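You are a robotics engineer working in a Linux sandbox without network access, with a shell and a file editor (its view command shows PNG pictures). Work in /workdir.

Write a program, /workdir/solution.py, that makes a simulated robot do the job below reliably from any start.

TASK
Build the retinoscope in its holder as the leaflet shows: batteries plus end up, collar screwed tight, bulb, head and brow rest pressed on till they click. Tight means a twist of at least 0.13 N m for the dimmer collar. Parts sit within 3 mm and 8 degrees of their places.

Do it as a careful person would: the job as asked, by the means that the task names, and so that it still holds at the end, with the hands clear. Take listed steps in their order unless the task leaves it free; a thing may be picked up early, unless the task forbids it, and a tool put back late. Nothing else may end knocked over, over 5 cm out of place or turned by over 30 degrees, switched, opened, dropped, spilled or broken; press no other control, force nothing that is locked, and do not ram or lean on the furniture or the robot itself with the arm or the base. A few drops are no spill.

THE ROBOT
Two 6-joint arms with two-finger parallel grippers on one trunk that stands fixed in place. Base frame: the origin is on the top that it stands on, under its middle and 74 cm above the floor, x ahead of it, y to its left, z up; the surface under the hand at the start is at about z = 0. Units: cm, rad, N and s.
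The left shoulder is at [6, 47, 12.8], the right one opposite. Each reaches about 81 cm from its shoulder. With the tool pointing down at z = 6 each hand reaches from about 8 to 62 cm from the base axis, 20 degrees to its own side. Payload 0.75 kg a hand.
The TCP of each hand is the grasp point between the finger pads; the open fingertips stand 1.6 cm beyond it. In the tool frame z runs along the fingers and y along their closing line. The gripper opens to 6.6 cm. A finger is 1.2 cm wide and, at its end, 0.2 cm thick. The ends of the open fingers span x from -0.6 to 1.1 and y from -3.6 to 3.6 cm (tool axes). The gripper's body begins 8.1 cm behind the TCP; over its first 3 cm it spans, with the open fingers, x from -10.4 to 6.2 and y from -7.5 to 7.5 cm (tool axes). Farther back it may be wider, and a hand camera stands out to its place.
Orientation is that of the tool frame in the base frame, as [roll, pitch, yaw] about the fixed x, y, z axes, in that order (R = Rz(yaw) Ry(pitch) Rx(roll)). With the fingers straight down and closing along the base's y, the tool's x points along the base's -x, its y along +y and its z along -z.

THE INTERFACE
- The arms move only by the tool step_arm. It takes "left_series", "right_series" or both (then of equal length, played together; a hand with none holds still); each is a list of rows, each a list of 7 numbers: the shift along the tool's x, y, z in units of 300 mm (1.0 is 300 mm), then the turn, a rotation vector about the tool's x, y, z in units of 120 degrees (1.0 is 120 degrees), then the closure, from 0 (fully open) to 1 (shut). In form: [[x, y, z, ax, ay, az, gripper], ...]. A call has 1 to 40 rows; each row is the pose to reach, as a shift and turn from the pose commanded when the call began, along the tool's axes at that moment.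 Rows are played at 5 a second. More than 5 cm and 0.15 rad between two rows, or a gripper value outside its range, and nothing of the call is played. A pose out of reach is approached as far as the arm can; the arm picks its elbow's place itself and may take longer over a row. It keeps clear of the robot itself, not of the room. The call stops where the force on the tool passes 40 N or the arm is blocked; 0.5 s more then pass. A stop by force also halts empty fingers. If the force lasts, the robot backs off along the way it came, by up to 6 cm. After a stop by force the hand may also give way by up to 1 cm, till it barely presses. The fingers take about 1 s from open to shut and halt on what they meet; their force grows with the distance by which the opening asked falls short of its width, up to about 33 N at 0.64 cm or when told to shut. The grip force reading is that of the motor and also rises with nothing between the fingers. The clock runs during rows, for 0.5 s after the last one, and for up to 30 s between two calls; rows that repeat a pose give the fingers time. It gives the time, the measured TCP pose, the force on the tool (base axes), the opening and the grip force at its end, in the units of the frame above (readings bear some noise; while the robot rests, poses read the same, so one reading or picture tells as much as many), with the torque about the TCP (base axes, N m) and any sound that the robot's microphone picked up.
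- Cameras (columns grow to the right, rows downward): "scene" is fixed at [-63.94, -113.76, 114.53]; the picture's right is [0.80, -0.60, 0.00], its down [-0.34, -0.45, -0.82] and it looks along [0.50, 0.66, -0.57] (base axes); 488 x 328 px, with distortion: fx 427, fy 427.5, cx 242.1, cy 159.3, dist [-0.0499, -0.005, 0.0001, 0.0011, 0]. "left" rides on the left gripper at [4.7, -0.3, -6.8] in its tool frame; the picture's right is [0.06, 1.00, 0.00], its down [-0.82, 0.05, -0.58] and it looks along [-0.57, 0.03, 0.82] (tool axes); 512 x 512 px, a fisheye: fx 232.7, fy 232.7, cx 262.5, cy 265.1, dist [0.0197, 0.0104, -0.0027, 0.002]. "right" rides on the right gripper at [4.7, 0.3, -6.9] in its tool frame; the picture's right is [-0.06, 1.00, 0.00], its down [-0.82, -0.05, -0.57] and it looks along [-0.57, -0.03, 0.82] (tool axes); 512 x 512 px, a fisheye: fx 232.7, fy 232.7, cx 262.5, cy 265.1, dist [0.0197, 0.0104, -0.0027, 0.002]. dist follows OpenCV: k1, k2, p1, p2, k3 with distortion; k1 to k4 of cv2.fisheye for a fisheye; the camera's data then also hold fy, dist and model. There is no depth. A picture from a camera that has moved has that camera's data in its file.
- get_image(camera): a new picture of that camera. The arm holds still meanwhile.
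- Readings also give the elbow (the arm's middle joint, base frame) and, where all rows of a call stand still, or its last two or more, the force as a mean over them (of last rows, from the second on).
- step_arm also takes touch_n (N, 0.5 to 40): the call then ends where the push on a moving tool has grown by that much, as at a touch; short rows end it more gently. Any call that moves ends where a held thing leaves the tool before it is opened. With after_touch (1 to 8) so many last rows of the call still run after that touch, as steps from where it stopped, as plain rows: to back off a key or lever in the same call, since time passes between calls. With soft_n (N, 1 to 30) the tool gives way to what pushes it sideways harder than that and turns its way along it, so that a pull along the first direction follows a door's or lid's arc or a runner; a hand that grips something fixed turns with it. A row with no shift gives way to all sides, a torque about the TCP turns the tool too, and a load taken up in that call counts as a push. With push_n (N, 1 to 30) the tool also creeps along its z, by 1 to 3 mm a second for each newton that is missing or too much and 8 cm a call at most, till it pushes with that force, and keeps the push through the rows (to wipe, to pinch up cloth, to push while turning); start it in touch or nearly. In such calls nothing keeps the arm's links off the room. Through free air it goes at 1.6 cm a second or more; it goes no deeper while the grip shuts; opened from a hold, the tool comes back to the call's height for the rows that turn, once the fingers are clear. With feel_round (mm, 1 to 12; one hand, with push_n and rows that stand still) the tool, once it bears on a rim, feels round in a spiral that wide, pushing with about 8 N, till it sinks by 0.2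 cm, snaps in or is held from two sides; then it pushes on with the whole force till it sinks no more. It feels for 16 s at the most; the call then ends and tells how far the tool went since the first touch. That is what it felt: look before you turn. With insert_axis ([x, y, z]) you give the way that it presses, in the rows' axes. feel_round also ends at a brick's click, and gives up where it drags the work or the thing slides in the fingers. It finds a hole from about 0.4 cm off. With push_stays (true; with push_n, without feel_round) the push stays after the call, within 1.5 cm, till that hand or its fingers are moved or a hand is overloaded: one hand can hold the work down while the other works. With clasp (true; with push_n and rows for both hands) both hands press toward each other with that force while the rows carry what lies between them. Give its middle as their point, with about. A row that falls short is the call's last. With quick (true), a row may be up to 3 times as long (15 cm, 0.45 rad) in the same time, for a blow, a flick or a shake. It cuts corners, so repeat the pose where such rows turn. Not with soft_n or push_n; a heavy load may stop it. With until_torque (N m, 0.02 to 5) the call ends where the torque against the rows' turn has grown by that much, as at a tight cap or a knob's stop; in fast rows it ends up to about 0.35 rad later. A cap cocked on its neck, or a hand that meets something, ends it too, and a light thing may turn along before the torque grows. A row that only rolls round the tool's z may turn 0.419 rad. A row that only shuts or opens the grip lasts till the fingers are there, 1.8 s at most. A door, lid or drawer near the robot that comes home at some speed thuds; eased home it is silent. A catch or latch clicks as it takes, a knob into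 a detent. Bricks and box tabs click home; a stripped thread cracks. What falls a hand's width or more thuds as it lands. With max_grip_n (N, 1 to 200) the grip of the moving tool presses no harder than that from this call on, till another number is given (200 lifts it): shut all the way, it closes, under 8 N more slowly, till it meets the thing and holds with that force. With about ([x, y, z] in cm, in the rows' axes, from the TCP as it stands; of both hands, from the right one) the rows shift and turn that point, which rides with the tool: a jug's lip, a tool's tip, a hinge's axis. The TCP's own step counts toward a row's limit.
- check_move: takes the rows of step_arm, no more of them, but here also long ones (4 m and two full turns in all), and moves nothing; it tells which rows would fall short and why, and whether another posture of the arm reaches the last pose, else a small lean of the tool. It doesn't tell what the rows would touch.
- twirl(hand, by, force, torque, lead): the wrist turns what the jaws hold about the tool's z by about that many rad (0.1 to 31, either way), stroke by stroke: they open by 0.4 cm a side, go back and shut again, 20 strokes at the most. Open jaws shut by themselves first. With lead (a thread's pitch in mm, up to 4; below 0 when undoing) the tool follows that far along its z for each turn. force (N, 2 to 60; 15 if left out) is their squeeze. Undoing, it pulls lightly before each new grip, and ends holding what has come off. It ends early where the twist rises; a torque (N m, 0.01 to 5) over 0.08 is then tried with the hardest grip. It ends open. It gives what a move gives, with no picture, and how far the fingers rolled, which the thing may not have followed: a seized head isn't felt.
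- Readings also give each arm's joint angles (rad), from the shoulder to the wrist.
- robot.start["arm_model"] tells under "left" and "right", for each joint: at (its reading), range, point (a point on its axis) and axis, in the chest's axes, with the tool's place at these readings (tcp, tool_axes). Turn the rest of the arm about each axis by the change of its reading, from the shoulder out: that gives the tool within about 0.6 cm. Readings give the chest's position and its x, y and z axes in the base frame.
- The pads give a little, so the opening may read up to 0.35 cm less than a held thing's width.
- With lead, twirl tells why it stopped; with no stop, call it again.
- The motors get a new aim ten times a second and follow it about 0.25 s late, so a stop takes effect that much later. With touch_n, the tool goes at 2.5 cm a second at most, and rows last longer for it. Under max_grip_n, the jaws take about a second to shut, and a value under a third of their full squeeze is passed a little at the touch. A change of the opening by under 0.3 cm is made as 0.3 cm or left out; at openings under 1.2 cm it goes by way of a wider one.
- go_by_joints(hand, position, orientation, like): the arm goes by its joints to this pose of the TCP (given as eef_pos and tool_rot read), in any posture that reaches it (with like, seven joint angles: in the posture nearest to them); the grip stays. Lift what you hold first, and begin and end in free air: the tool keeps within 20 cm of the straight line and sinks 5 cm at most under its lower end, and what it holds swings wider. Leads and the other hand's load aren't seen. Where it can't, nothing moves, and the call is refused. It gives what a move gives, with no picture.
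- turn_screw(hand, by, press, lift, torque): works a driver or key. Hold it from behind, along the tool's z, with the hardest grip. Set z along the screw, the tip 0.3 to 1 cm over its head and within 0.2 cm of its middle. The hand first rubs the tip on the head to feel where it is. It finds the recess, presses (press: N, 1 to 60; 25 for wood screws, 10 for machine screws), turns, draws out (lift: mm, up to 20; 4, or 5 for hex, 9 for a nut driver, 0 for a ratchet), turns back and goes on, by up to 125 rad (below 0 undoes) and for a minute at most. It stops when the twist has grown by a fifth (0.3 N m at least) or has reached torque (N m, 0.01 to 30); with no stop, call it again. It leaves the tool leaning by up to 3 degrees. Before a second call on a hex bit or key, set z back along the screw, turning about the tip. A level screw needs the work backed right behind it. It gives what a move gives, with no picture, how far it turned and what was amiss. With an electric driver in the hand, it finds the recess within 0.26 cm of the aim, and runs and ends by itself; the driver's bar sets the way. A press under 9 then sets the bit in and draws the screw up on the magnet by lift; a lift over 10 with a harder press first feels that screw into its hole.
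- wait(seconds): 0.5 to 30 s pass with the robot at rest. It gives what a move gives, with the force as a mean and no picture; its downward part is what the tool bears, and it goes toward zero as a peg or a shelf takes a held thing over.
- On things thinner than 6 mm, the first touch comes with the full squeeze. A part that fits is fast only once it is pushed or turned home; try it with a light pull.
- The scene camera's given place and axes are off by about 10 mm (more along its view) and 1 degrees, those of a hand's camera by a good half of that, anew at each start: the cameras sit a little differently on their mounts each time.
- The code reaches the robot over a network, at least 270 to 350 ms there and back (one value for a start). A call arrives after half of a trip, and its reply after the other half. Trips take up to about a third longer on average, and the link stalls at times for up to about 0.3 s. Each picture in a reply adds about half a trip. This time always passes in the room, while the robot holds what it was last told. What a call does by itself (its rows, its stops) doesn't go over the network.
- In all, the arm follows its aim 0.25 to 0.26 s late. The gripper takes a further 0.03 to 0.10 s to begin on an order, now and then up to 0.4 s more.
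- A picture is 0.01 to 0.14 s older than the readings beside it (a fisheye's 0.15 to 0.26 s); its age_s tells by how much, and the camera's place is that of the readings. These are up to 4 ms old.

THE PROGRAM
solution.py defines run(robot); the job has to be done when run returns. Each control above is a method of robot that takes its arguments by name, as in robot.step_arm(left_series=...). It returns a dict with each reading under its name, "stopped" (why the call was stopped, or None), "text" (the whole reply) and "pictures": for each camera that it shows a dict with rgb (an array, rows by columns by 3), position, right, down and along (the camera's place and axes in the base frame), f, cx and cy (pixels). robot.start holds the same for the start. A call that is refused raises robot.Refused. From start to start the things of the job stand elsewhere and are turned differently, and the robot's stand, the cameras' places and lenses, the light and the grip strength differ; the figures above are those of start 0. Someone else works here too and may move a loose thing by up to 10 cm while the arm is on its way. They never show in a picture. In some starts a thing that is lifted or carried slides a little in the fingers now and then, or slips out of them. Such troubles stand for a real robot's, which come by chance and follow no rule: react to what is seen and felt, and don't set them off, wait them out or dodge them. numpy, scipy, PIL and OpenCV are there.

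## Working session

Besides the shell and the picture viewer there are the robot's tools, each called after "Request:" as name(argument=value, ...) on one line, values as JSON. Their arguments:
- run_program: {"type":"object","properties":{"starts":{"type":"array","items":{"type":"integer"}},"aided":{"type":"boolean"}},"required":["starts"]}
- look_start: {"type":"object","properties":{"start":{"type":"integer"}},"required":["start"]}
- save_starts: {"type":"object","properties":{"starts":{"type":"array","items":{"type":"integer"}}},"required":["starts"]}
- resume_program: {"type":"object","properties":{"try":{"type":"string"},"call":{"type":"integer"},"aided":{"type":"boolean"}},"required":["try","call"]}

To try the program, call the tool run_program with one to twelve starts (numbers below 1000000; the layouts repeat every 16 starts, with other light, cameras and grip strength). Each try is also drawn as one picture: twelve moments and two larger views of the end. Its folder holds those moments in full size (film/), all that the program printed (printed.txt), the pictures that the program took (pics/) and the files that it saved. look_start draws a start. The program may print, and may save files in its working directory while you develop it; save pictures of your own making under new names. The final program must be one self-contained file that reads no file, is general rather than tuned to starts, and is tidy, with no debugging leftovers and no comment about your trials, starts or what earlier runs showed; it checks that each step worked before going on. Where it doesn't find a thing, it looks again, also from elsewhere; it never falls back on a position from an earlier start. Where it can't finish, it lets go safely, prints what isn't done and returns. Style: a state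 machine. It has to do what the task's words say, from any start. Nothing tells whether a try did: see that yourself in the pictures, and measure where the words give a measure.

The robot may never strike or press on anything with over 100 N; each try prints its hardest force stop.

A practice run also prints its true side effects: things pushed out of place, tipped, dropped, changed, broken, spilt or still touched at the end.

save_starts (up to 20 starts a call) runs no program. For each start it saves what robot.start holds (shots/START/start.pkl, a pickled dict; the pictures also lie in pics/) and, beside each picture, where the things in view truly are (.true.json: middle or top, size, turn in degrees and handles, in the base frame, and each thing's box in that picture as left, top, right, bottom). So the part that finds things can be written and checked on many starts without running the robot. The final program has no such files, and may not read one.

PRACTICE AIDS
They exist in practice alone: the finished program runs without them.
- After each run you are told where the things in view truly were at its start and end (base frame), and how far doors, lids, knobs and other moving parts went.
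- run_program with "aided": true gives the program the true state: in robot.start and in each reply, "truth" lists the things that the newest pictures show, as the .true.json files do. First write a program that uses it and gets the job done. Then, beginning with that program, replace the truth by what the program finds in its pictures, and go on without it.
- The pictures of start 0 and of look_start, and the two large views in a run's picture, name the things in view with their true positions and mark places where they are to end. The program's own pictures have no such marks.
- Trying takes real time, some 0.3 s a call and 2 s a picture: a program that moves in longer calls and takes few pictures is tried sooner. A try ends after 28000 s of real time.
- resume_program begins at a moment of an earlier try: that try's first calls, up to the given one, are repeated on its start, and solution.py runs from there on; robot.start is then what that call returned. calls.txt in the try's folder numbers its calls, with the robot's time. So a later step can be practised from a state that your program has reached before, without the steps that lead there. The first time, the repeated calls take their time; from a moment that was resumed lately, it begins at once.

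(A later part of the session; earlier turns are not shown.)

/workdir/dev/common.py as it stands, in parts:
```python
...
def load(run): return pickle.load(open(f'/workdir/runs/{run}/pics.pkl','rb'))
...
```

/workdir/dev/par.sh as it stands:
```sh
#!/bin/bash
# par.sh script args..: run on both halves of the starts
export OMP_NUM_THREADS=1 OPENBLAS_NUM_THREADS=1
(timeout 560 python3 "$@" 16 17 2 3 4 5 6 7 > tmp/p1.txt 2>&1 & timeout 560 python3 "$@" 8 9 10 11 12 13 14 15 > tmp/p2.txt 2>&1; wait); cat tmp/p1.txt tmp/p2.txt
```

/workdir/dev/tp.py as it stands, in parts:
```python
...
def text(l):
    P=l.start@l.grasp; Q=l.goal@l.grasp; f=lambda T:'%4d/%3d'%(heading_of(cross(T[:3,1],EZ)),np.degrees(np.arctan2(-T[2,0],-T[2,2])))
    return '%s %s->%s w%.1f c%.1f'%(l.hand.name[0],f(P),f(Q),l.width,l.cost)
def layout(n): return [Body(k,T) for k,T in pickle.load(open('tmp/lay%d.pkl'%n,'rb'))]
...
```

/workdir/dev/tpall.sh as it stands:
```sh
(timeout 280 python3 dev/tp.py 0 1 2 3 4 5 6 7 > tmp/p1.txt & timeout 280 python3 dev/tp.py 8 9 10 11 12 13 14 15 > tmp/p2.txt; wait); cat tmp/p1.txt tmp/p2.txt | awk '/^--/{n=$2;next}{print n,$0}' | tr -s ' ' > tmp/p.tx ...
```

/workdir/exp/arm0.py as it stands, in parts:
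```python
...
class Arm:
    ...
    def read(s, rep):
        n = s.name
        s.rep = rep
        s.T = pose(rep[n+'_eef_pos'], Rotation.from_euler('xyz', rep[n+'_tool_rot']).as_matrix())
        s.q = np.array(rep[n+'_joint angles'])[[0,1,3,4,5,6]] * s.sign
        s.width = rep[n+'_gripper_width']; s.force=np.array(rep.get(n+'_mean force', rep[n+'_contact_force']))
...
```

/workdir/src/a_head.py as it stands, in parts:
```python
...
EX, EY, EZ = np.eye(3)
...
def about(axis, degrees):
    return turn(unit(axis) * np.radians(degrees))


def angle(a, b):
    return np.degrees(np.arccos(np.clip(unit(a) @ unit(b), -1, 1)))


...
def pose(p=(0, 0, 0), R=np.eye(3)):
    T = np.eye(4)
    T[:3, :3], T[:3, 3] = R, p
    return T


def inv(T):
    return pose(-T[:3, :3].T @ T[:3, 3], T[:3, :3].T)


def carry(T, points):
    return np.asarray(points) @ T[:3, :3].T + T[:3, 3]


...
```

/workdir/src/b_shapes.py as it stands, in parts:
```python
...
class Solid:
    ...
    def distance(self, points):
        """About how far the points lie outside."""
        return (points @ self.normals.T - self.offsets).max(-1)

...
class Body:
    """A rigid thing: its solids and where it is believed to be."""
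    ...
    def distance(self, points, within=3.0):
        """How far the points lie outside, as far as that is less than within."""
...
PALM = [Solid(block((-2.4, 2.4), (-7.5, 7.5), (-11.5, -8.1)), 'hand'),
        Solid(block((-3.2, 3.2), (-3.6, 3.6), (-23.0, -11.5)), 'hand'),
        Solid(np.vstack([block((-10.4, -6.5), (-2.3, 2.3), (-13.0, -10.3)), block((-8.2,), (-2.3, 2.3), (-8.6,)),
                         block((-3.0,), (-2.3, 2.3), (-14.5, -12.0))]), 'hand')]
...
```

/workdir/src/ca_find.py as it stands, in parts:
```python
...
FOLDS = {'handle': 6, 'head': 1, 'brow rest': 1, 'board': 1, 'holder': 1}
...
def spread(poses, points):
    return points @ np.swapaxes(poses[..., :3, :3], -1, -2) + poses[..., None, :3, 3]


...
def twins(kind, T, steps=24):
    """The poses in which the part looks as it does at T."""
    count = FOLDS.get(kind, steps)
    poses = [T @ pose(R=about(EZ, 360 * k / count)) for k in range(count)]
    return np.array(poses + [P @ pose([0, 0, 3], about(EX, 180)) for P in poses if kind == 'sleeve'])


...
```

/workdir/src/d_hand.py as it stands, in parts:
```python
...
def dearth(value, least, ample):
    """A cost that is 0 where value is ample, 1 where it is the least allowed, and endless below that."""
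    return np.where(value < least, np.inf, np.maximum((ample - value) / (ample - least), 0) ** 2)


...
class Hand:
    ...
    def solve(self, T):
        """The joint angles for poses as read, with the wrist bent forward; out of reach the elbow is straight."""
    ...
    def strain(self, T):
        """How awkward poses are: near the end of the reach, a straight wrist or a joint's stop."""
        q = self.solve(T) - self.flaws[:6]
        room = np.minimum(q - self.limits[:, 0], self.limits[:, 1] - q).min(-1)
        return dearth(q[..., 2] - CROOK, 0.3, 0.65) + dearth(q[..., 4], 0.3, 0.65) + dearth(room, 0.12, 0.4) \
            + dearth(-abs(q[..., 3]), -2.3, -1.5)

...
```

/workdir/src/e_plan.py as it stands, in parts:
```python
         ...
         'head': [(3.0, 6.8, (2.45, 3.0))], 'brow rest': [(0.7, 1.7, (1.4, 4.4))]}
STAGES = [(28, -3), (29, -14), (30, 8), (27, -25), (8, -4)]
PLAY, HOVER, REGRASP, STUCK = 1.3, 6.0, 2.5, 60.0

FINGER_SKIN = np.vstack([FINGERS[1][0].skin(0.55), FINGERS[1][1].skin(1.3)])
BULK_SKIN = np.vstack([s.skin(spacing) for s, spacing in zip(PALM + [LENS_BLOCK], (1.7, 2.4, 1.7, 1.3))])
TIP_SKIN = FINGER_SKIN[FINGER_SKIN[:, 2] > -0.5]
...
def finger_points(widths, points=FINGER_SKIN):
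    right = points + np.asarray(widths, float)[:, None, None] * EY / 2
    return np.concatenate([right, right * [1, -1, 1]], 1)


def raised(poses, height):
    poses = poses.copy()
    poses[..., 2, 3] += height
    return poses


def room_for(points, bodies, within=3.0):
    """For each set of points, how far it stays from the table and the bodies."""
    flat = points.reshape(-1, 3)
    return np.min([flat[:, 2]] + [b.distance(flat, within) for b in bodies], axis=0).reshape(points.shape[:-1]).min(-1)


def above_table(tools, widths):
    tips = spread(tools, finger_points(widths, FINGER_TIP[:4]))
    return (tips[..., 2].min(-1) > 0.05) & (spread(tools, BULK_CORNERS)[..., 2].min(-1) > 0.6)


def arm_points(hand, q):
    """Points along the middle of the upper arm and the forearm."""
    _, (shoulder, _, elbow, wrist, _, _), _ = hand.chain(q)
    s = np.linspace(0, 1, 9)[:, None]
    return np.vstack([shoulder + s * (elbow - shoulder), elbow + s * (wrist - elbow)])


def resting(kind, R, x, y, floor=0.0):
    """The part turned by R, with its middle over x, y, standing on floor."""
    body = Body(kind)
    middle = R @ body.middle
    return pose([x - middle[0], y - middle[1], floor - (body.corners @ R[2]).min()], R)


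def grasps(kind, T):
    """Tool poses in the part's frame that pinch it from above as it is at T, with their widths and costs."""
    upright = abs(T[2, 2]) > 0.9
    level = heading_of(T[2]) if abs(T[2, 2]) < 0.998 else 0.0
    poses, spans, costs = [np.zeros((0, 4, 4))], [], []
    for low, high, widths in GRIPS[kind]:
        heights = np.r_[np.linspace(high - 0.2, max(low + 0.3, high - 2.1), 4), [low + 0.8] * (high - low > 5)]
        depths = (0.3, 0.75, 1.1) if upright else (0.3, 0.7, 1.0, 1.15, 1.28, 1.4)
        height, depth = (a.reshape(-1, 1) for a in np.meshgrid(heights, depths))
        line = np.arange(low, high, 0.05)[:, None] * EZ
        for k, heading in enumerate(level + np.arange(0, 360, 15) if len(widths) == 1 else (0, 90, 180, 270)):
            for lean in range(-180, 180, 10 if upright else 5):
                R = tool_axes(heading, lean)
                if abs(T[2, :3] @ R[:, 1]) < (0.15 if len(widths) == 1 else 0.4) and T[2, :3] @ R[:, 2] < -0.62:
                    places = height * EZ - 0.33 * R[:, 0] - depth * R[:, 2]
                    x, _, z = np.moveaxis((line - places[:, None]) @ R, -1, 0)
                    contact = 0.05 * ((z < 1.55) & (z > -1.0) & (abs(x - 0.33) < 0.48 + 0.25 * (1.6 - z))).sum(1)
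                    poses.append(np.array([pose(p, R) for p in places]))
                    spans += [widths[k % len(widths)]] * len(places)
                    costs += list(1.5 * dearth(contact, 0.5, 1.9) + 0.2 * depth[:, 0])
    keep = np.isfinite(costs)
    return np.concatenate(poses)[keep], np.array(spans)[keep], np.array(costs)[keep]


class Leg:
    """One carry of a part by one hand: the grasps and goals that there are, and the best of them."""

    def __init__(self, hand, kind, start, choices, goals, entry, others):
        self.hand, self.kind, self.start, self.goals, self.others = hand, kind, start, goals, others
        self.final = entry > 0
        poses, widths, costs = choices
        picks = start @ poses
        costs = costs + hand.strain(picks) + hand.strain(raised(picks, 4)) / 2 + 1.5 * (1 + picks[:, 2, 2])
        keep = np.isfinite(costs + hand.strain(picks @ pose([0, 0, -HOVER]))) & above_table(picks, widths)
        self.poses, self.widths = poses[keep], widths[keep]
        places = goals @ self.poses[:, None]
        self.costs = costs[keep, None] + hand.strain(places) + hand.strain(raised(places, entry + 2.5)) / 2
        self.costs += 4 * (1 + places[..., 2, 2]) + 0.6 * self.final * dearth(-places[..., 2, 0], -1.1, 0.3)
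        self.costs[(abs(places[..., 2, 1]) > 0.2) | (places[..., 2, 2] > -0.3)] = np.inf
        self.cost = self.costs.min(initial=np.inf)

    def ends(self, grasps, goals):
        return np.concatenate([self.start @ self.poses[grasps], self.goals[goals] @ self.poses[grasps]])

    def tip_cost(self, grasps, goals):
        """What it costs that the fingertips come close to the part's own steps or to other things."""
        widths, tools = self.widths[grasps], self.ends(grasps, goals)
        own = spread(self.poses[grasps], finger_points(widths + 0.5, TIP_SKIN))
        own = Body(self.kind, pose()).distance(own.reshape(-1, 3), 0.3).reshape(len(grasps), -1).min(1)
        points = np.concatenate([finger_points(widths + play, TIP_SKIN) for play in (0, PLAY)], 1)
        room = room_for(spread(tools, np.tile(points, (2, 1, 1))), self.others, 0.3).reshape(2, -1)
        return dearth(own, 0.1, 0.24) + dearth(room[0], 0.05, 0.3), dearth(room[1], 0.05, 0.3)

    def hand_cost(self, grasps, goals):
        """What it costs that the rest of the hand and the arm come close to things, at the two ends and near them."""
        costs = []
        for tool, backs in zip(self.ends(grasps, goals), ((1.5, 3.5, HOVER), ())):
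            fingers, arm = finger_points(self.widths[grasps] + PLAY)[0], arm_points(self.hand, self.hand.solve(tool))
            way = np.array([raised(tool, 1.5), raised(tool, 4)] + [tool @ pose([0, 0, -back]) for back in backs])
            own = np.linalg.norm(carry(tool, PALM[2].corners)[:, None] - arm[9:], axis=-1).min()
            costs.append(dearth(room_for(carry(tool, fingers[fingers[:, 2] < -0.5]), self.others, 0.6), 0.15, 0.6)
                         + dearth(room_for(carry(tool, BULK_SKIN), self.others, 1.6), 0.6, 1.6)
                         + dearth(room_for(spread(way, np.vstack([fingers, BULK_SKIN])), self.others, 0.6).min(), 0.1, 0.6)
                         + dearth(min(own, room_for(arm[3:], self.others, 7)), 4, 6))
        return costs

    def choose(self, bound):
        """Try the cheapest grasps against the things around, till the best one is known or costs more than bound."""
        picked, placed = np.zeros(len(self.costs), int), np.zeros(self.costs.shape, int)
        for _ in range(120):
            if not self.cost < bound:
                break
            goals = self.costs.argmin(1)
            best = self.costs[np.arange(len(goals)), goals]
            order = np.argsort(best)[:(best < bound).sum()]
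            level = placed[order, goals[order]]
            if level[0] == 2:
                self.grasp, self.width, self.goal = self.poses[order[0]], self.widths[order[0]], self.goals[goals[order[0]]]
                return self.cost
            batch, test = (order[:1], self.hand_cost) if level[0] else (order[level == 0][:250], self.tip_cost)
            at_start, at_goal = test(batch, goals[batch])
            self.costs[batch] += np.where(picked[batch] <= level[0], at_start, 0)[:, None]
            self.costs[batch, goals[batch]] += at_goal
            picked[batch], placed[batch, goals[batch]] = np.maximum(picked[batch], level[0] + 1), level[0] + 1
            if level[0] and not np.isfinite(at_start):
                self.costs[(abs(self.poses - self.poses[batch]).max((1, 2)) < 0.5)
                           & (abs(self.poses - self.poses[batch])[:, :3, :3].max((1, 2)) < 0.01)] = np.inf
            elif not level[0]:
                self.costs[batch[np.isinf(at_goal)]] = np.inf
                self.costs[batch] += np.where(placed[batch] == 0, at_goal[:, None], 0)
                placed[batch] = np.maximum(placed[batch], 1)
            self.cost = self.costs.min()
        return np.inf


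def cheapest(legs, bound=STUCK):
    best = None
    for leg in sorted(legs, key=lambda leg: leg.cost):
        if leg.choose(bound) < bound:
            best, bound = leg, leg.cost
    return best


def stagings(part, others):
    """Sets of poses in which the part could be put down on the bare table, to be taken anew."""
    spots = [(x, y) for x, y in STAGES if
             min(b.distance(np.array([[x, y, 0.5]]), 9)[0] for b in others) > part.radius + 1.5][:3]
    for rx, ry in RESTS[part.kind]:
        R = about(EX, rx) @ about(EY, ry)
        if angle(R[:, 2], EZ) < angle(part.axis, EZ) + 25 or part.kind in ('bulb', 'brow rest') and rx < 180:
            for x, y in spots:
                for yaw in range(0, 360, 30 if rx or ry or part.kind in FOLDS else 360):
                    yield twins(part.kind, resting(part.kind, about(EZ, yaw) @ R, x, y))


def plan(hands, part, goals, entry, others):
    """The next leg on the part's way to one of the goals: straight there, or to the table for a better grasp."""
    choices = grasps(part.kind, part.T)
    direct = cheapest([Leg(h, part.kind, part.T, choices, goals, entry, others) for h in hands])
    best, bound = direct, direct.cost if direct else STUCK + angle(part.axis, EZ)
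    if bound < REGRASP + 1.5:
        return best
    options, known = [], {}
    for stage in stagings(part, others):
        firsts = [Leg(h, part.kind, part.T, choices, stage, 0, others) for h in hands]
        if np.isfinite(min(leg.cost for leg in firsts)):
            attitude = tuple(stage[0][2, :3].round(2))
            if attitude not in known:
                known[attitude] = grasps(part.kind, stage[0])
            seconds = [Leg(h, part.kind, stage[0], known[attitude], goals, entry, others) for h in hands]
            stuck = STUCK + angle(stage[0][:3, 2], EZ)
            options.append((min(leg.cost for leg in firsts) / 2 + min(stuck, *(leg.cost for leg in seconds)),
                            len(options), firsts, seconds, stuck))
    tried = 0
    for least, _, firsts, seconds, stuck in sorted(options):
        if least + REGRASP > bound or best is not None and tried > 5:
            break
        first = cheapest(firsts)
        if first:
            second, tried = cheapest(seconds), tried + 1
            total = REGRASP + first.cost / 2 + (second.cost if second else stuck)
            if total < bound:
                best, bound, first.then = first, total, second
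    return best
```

```bash
cd /workdir && export OMP_NUM_THREADS=1 && python3 - <<'E'
s=open('src/e_plan.py').read()
s=s.replace("""STAGES = [(28, -3), (29, -14), (30, 8), (27, -25), (8, -4)]
PLAY, HOVER, REGRASP, STUCK = 1.3, 6.0, 2.5, 60.0
""","""# How a part may be put down to be taken anew, as turns about its x and y, and the risk that it then falls or rolls.
STANCES = {'handle': [(0, 0, 0), (0, 90, 0.5)], 'battery': [(0, 0, 0), (90, 0, 1.5)], 'sleeve': [(0, 0, 0), (90, 0, 1.5)],
           'collar': [(0, 0, 0), (120, 0, 2)], 'bulb': [(90, 0, 0)], 'brow rest': [(90, 0, 0), (-90, 0, 0)],
           'head': [(92, 0, 0), (-90, 0, 0), (0, 90, 0), (0, -90, 0), (0, 0, 3)]}
STAGES = [(28, -3), (29, -14), (30, 8), (27, -25), (8, -4), (29, 18), (16, -32), (10, 18)]
HOVER, REGRASP, STUCK = 6.0, 2.5, 60.0
""")
s=s.replace("depths = (0.3, 0.75, 1.1) if upright else (0.3, 0.7, 1.0, 1.15, 1.28, 1.4)","depths = (0.3, 0.75, 1.1) if upright else (0.3, 0.7, 1.0, 1.15, 1.28, 1.4)")
s=s.replace("    upright = abs(T[2, 2]) > 0.9\n","    upright = abs(T[2, 2]) > 0.9 and kind != 'brow rest'\n")
old=s[s.index("class Leg:"):s.index("    def choose(self, bound)")]
new='''class Leg:
    """One carry of a part by one hand: the grasps and goals that there are, and the best of them."""

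    def __init__(self, hand, part, start, choices, goals, entry, others, tight):
        self.hand, self.part, self.start, self.goals, self.others = hand, part, start, goals, others
        self.final, self.held = entry > 0, hand.load is part and start is part.T
        self.play, self.least = (0.6, -0.08) if tight else (1.3, 0.05)
        poses, widths, costs = choices
        if not self.held:
            picks = start @ poses
            costs = costs + hand.strain(picks) + hand.strain(raised(picks, 4)) / 2 + 1.5 * (1 + picks[:, 2, 2])
            keep = np.isfinite(costs + hand.strain(picks @ pose([0, 0, -HOVER]))) & above_table(picks, widths)
            poses, widths, costs = poses[keep], widths[keep], costs[keep]
        self.poses, self.widths = poses, widths
        places = goals @ poses[:, None]
        self.costs = costs[:, None] + hand.strain(places) + hand.strain(raised(places, entry + 2.5)) / 2
        self.costs += 4 * (1 + places[..., 2, 2]) + 0.6 * self.final * dearth(-places[..., 2, 0], -1.1, 0.3)
        self.costs[(abs(places[..., 2, 1]) > 0.2) | (places[..., 2, 2] > -0.3)] = np.inf
        self.cost = self.costs.min(initial=np.inf)

    def ends(self, grasps, goals):
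        return np.concatenate([self.start @ self.poses[grasps], self.goals[goals] @ self.poses[grasps]])

    def tip_cost(self, grasps, goals):
        """What it costs that the fingertips come close to the part's own steps or to other things."""
        widths, tools = self.widths[grasps], self.ends(grasps, goals)
        own = spread(self.poses[grasps], finger_points(widths + 0.5, TIP_SKIN))
        own = Body(self.part.kind, pose()).distance(own.reshape(-1, 3), 0.3).reshape(len(grasps), -1).min(1)
        points = np.concatenate([finger_points(widths + play, TIP_SKIN) for play in (0, self.play)], 1)
        room = room_for(spread(tools, np.tile(points, (2, 1, 1))), self.others, 0.3).reshape(2, -1)
        return dearth(own, 0.1, 0.24) + dearth(room[0], self.least, 0.3), dearth(room[1], self.least, 0.3)

    def hand_cost(self, grasps, goals):
        """What it costs that the rest of the hand and the arm come close to things, at the two ends and near them."""
        costs = []
        for tool, backs in zip(self.ends(grasps, goals), ((1.5, 3.5, HOVER), ())):
            fingers, arm = finger_points(self.widths[grasps] + self.play)[0], arm_points(self.hand, self.hand.solve(tool))
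            way = np.array([raised(tool, 1.5), raised(tool, 4)] + [tool @ pose([0, 0, -back]) for back in backs])
            own = np.linalg.norm(carry(tool, PALM[2].corners)[:, None] - arm[9:], axis=-1).min()
            costs.append(dearth(room_for(carry(tool, fingers[fingers[:, 2] < -0.5]), self.others, 0.6), self.least + 0.1, 0.6)
                         + dearth(room_for(carry(tool, BULK_SKIN), self.others, 1.6), 0.6, 1.6)
                         + dearth(room_for(spread(way, np.vstack([fingers, BULK_SKIN])), self.others, 0.6).min(), self.least, 0.6)
                         + dearth(min(own, room_for(arm[3:], self.others, 7)), 4, 6))
        return costs

'''
s=s.replace(old,new)
s=s.replace("            at_start, at_goal = test(batch, goals[batch])\n","            at_start, at_goal = test(batch, goals[batch])\n            at_start = np.where(self.held, 0, at_start)\n")
old=s[s.index("def stagings"):]
new='''def stagings(part, others):
    """Sets of poses in which the part could be put down on the bare table, with the risk of that."""
    spots = [(x, y) for x, y in STAGES if
             min(b.distance(np.array([[x, y, 0.5]]), 9)[0] for b in others) > part.radius + 1.5][:3]
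    for (rx, ry, risk), (x, y) in itertools.product(STANCES[part.kind], spots):
        R = about(EX, rx) @ about(EY, ry)
        for yaw in range(0, 360, 30 if rx or ry or part.kind in FOLDS else 360):
            yield twins(part.kind, resting(part.kind, about(EZ, yaw) @ R, x, y)), risk


def plan(hands, part, goals, entry, others, tight=False):
    """The next leg on the part's way to one of the goals: straight there, or to the table for a better grasp."""
    takers = [h for h in hands if h.load is part]
    if takers:
        choices = inv(takers[0].hold)[None], np.array([takers[0].width + 0.15]), np.zeros(1)
    else:
        takers, choices = hands, grasps(part.kind, part.T)
    best = cheapest([Leg(h, part, part.T, choices, goals, entry, others, tight) for h in takers])
    bound = best.cost if best else np.inf
    if bound < REGRASP + 1.5:
        return best
    options, known = [], {}
    for stage, risk in stagings(part, others):
        firsts = [Leg(h, part, part.T, choices, stage, 0, others, tight) for h in takers]
        if np.isfinite(min(leg.cost for leg in firsts)):
            attitude = tuple(stage[0][2, :3].round(2))
            if attitude not in known:
                known[attitude] = grasps(part.kind, stage[0])
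            seconds = [Leg(h, part, stage[0], known[attitude], goals, entry, others, False) for h in hands]
            stuck = STUCK + angle(stage[0][:3, 2], EZ)
            least = risk + min(leg.cost for leg in firsts) / 2 + min(stuck, *(leg.cost for leg in seconds))
            options.append((least, len(options), risk, firsts, seconds, stuck))
    tried = 0
    for least, _, risk, firsts, seconds, stuck in sorted(options):
        if least + REGRASP > bound or bound < STUCK and tried > 5 or tried > 20:
            break
        first = cheapest(firsts)
        if first:
            second, tried = cheapest(seconds), tried + 1
            total = REGRASP + risk + first.cost / 2 + (second.cost if second else stuck)
            if total < bound:
                best, bound, first.then = first, total, second
    return best or (None if tight else plan(hands, part, goals, entry, others, True))
'''
s=s.replace(old,new)
open('src/e_plan.py','w').write(s)
s=open('dev/tp.py').read()
s=s.replace("l.width,l.cost)","l.width,l.cost)+' tight'*(l.play<1)")
open('dev/tp.py','w').write(s)
E
dev/par.sh dev/tp.py
```

```text
0 head t91 3s r 102/ -1-> 149/ -1 w3.0 c0.3 THEN t91 l -30/ 47-> 99/-45 w3.0 c2.9
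0 brow rest t89 2s r -76/ -9-> 59/ -9 w4.4 c1.1 THEN t89 l 59/-39-> -80/ 50 w4.4 c3.3
1 bulb t89 1s r -5/ 0-> 119/ 0 w1.2 c0.7 THEN t89 r -60/-29-> 45/ 59 w1.2 c4.3
1 head t89 4s r 155/-14-> -90/-12 w3.0 c0.6 THEN t91 l 89/-46-> -59/ 45 w3.0 c2.1
2 head t91 2s r 17/ 3-> 179/ 3 w3.0 c0.4 THEN t91 l 179/-41-> -14/ 50 w3.0 c2.0
2 brow rest t89 1s r 89/ 0-> 0/ 0 w4.4 c0.9 THEN t89 l 179/-39-> -14/ 50 w4.4 c2.9
3 bulb t89 2s r 138/ 0-> 119/ 0 w1.2 c0.9 THEN t89 r -60/-29-> 50/ 59 w1.2 c4.3
4 brow rest t89 2s r 156/ 0-> 59/ 0 w4.4 c0.9 THEN t89 l 59/-39->-134/ 50 w4.4 c2.9
6 bulb t89 2s r -43/ 19-> -58/-69 w1.2 c5.6
7 brow rest t89 1s r -162/ 0-> 179/ 0 w4.4 c0.9 THEN t89 l 179/-39-> -66/ 50 w4.4 c3.4
8 head t91 6s l -105/ 42-> 89/-49 w3.0 c2.4 THEN t0 l 89/ 0-> -18/ 0 w3.0 c0.1
8 brow rest t89 1s r 161/ 0-> 90/ 0 w4.4 c0.9 THEN t89 stuck
9 brow rest t179 3s r 89/ 50->-150/-39 w4.4 c4.0 THEN t89 l -150/ 45-> 140/-45 w4.4 c3.3
10 bulb t90 2s r -154/ 0-> -30/ 0 w1.2 c0.8 THEN t89 r 149/-29-> 39/ 59 w1.2 c4.3
10 brow rest t89 1s r 107/ 0-> -90/ 0 w4.4 c0.9 THEN t89 stuck
11 bulb t89 6s r -6/ 0-> -60/ 0 w1.2 c1.3 tight THEN t89 r -60/-29-> 105/ 59 w1.2 c4.3
11 brow rest t108 2s r -58/ -8-> 149/ 10 w4.4 c1.0 THEN t89 l 149/-39->-149/ 50 w4.4 c3.2
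12 bulb t97 3s r 39/ -7-> 119/-14 w1.2 c1.2 THEN t89 r -60/-19-> 27/ 69 w1.2 c4.4
12 brow rest t89 2s r -179/ 0-> 59/ 0 w4.4 c0.9 THEN t89 l 59/-39-> -47/ 49 w4.4 c2.9
13 head t89 1s r 102/ -4-> -30/ -2 w3.0 c0.3 THEN t91 l 149/-36-> -41/ 55 w3.0 c2.2
15 bulb t89 1s r 72/ 5-> -60/ 5 w1.2 c0.9 THEN t89 r -60/-29-> 41/ 59 w1.2 c4.3
```

```bash
cd /workdir && grep -n -A22 "pre twirl" runs/020_start3/printed.txt | cut -c1-170 | head -12; echo ...; grep -n -B8 -A6 "hard w" runs/020_start3/printed.txt | cut -c1-330 | tail -18; python3 - <<'E'
import pickle
s=pickle.load(open('/workdir/shots/3/start.pkl','rb')); print([k for k in s]); print(s['arm_model']['left']['range'])
E
```

```text
67:  #23 look pre twirl l t348 arm 0.03/0.2 marks [0.55 0.48]
68-     collar d [ 0.17  0.16 -0.  ] 1.1 sup 42 0.47 at [15.4   1.44 12.7 ] y94 t1.1 T [15.1,1.4,12.9]|95,0
69-     battery d [ 0.12  0.11 -0.  ] 1.1 sup 0 0.00 at [15.35  1.39  9.2 ] y0 t1.1 T [15.2,1.4,4.2]|122,0 [15.2,1.4,9.2]|-48,0
70-    shut w 3.7 [15.38  1.47 12.34] F [-0.06  1.76  4.03] M [-0.05  0.08 -0.03] q6 -1.590
71-    rolled w 3.7 [15.15  1.45 12.28] F [-1.78  5.92  1.12] M [-0.35  0.02  0.06] q6 1.400
72-      T [15.2,1.3,12.9]|-77,0 [15.2,1.3,6.6]|139,0 [15.2,1.3,1.7]|-160,0
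73-    back w 5.21 [15.23  1.42 12.11] F [-0.08 -1.48  2.15] M [ 0.15  0.04 -0.02] q6 -1.494
74-    shut w 3.63 [15.2   1.46 11.99] F [-0.33 -0.09  1.95] M [ 0.32 -0.01 -0.02] q6 -1.497
75-    rolled w 3.48 [15.32  1.56 11.92] F [-1.24  5.85 -0.18] M [-0.12 -0.06  0.02] q6 1.496
76-      T [15.2,1.4,12.8]|119,0 [15.2,1.3,6.6]|136,0 [15.2,1.3,1.7]|-160,0
77-    back w 5.17 [15.37  1.51 11.88] F [-0.65  2.14  0.05] M [-0.25 -0.04  0.01] q6 -1.499
78-    shut w 3.57 [15.31  1.51 11.86] F [-0.13  0.68  1.2 ] M [ 0.2  -0.07 -0.03] q6 -1.499
...
90-    shut w 3.55 [15.3   1.52 11.75] F [-0.72  3.55 -0.04] M [-0.37  0.02  0.05] q6 -1.499
91-    rolled w 3.55 [15.29  1.55 11.68] F [ 0.21 -0.37 -0.15] M [-0.36 -0.15  0.04] q6 1.492
92-      T [15.3,1.4,12.7]|169,1 [15.2,1.4,6.6]|137,1 [15.2,1.3,1.7]|-160,0
93-    back w 5.24 [15.34  1.51 11.69] F [ 0.4  -1.99  0.47] M [ 0.05 -0.03 -0.03] q6 -1.494
94-    shut w 3.46 [15.33  1.48 11.68] F [-0.41  0.76  0.12] M [-0.15 -0.15  0.02] q6 -1.492
95-      ~467 step_arm {'until_torque': 0.07} stop 8 (left hand): the torque grew by the amount asked
96-    rolled w 3.46 [15.33  1.49 11.67] F [-0.4  3.9 -1. ] M [-0.25 -0.17 -0.03] q6 -0.445
97-      T [15.2,1.5,12.7]|110,1 [15.2,1.4,6.6]|138,1 [15.2,1.3,1.7]|-160,0
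98:    hard w 3.42 [15.33  1.49 11.67] F [-0.84  3.97 -0.02] M [-0.24 -0.18  0.  ] q6 -0.447
99-        q6 -0.431 M -0.020        q6 -0.426 M 0.080        q6 -0.410 M 0.140        q6 -0.393 M 0.150        q6 -0.367 M 0.140        q6 -0.353 M 0.190        q6 -0.330 M 0.140        q6 -0.311 M 0.210        q6 -0.295 M 0.210        q6 -0.278 M 0.220        q6 -0.260 M 0.270
100-      T [15.2,1.4,12.6]|100,1 [15.2,1.3,6.6]|136,1 [15.2,1.3,1.7]|-160,0
101-    open w 5.21 [15.31  1.44 11.66] F [-1.16  3.89 -1.74] M [-0.25 -0.16  0.  ] q6 -0.262
102-  #32 look tight l t490 arm 0.03/0.2 marks [0.57 0.49]
103-     collar d [ 0.03 -0.05 -0.21] 0.3 sup 41 0.46 at [15.27  1.23 12.49] y94 t0.3 T [15.2,1.3,12.6]|100,0
104-     battery d [ 0.02 -0.04 -0.  ] 0.3 sup 0 0.00 at [15.26  1.24  9.2 ] y0 t0.3 T [15.2,1.4,4.2]|118,0 [15.2,1.2,9.2]|-50,0
['stopped', 'text', 'clock', 'left_eef_pos', 'left_tool_rot', 'left_contact_force', 'left_ft_torque', 'left_gripper_width', 'left_grip_force', 'left_joint angles', 'left_elbow', 'right_eef_pos', 'right_tool_rot', 'right_contact_force', 'right_ft_torque', 'right_gripper_width', 'right_grip_force', 'right_joint angles', 'right_elbow', 'chest position', 'chest axes', 'pictures', 'arm_model']
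[[-3.05433, 3.05433], [-1.81514, 1.22173], [0.0, 0.0], [0.03491, 3.10669], [-3.05433, 3.05433], [-1.8326, 2.19911], [-3.05433, 3.05433]]
```

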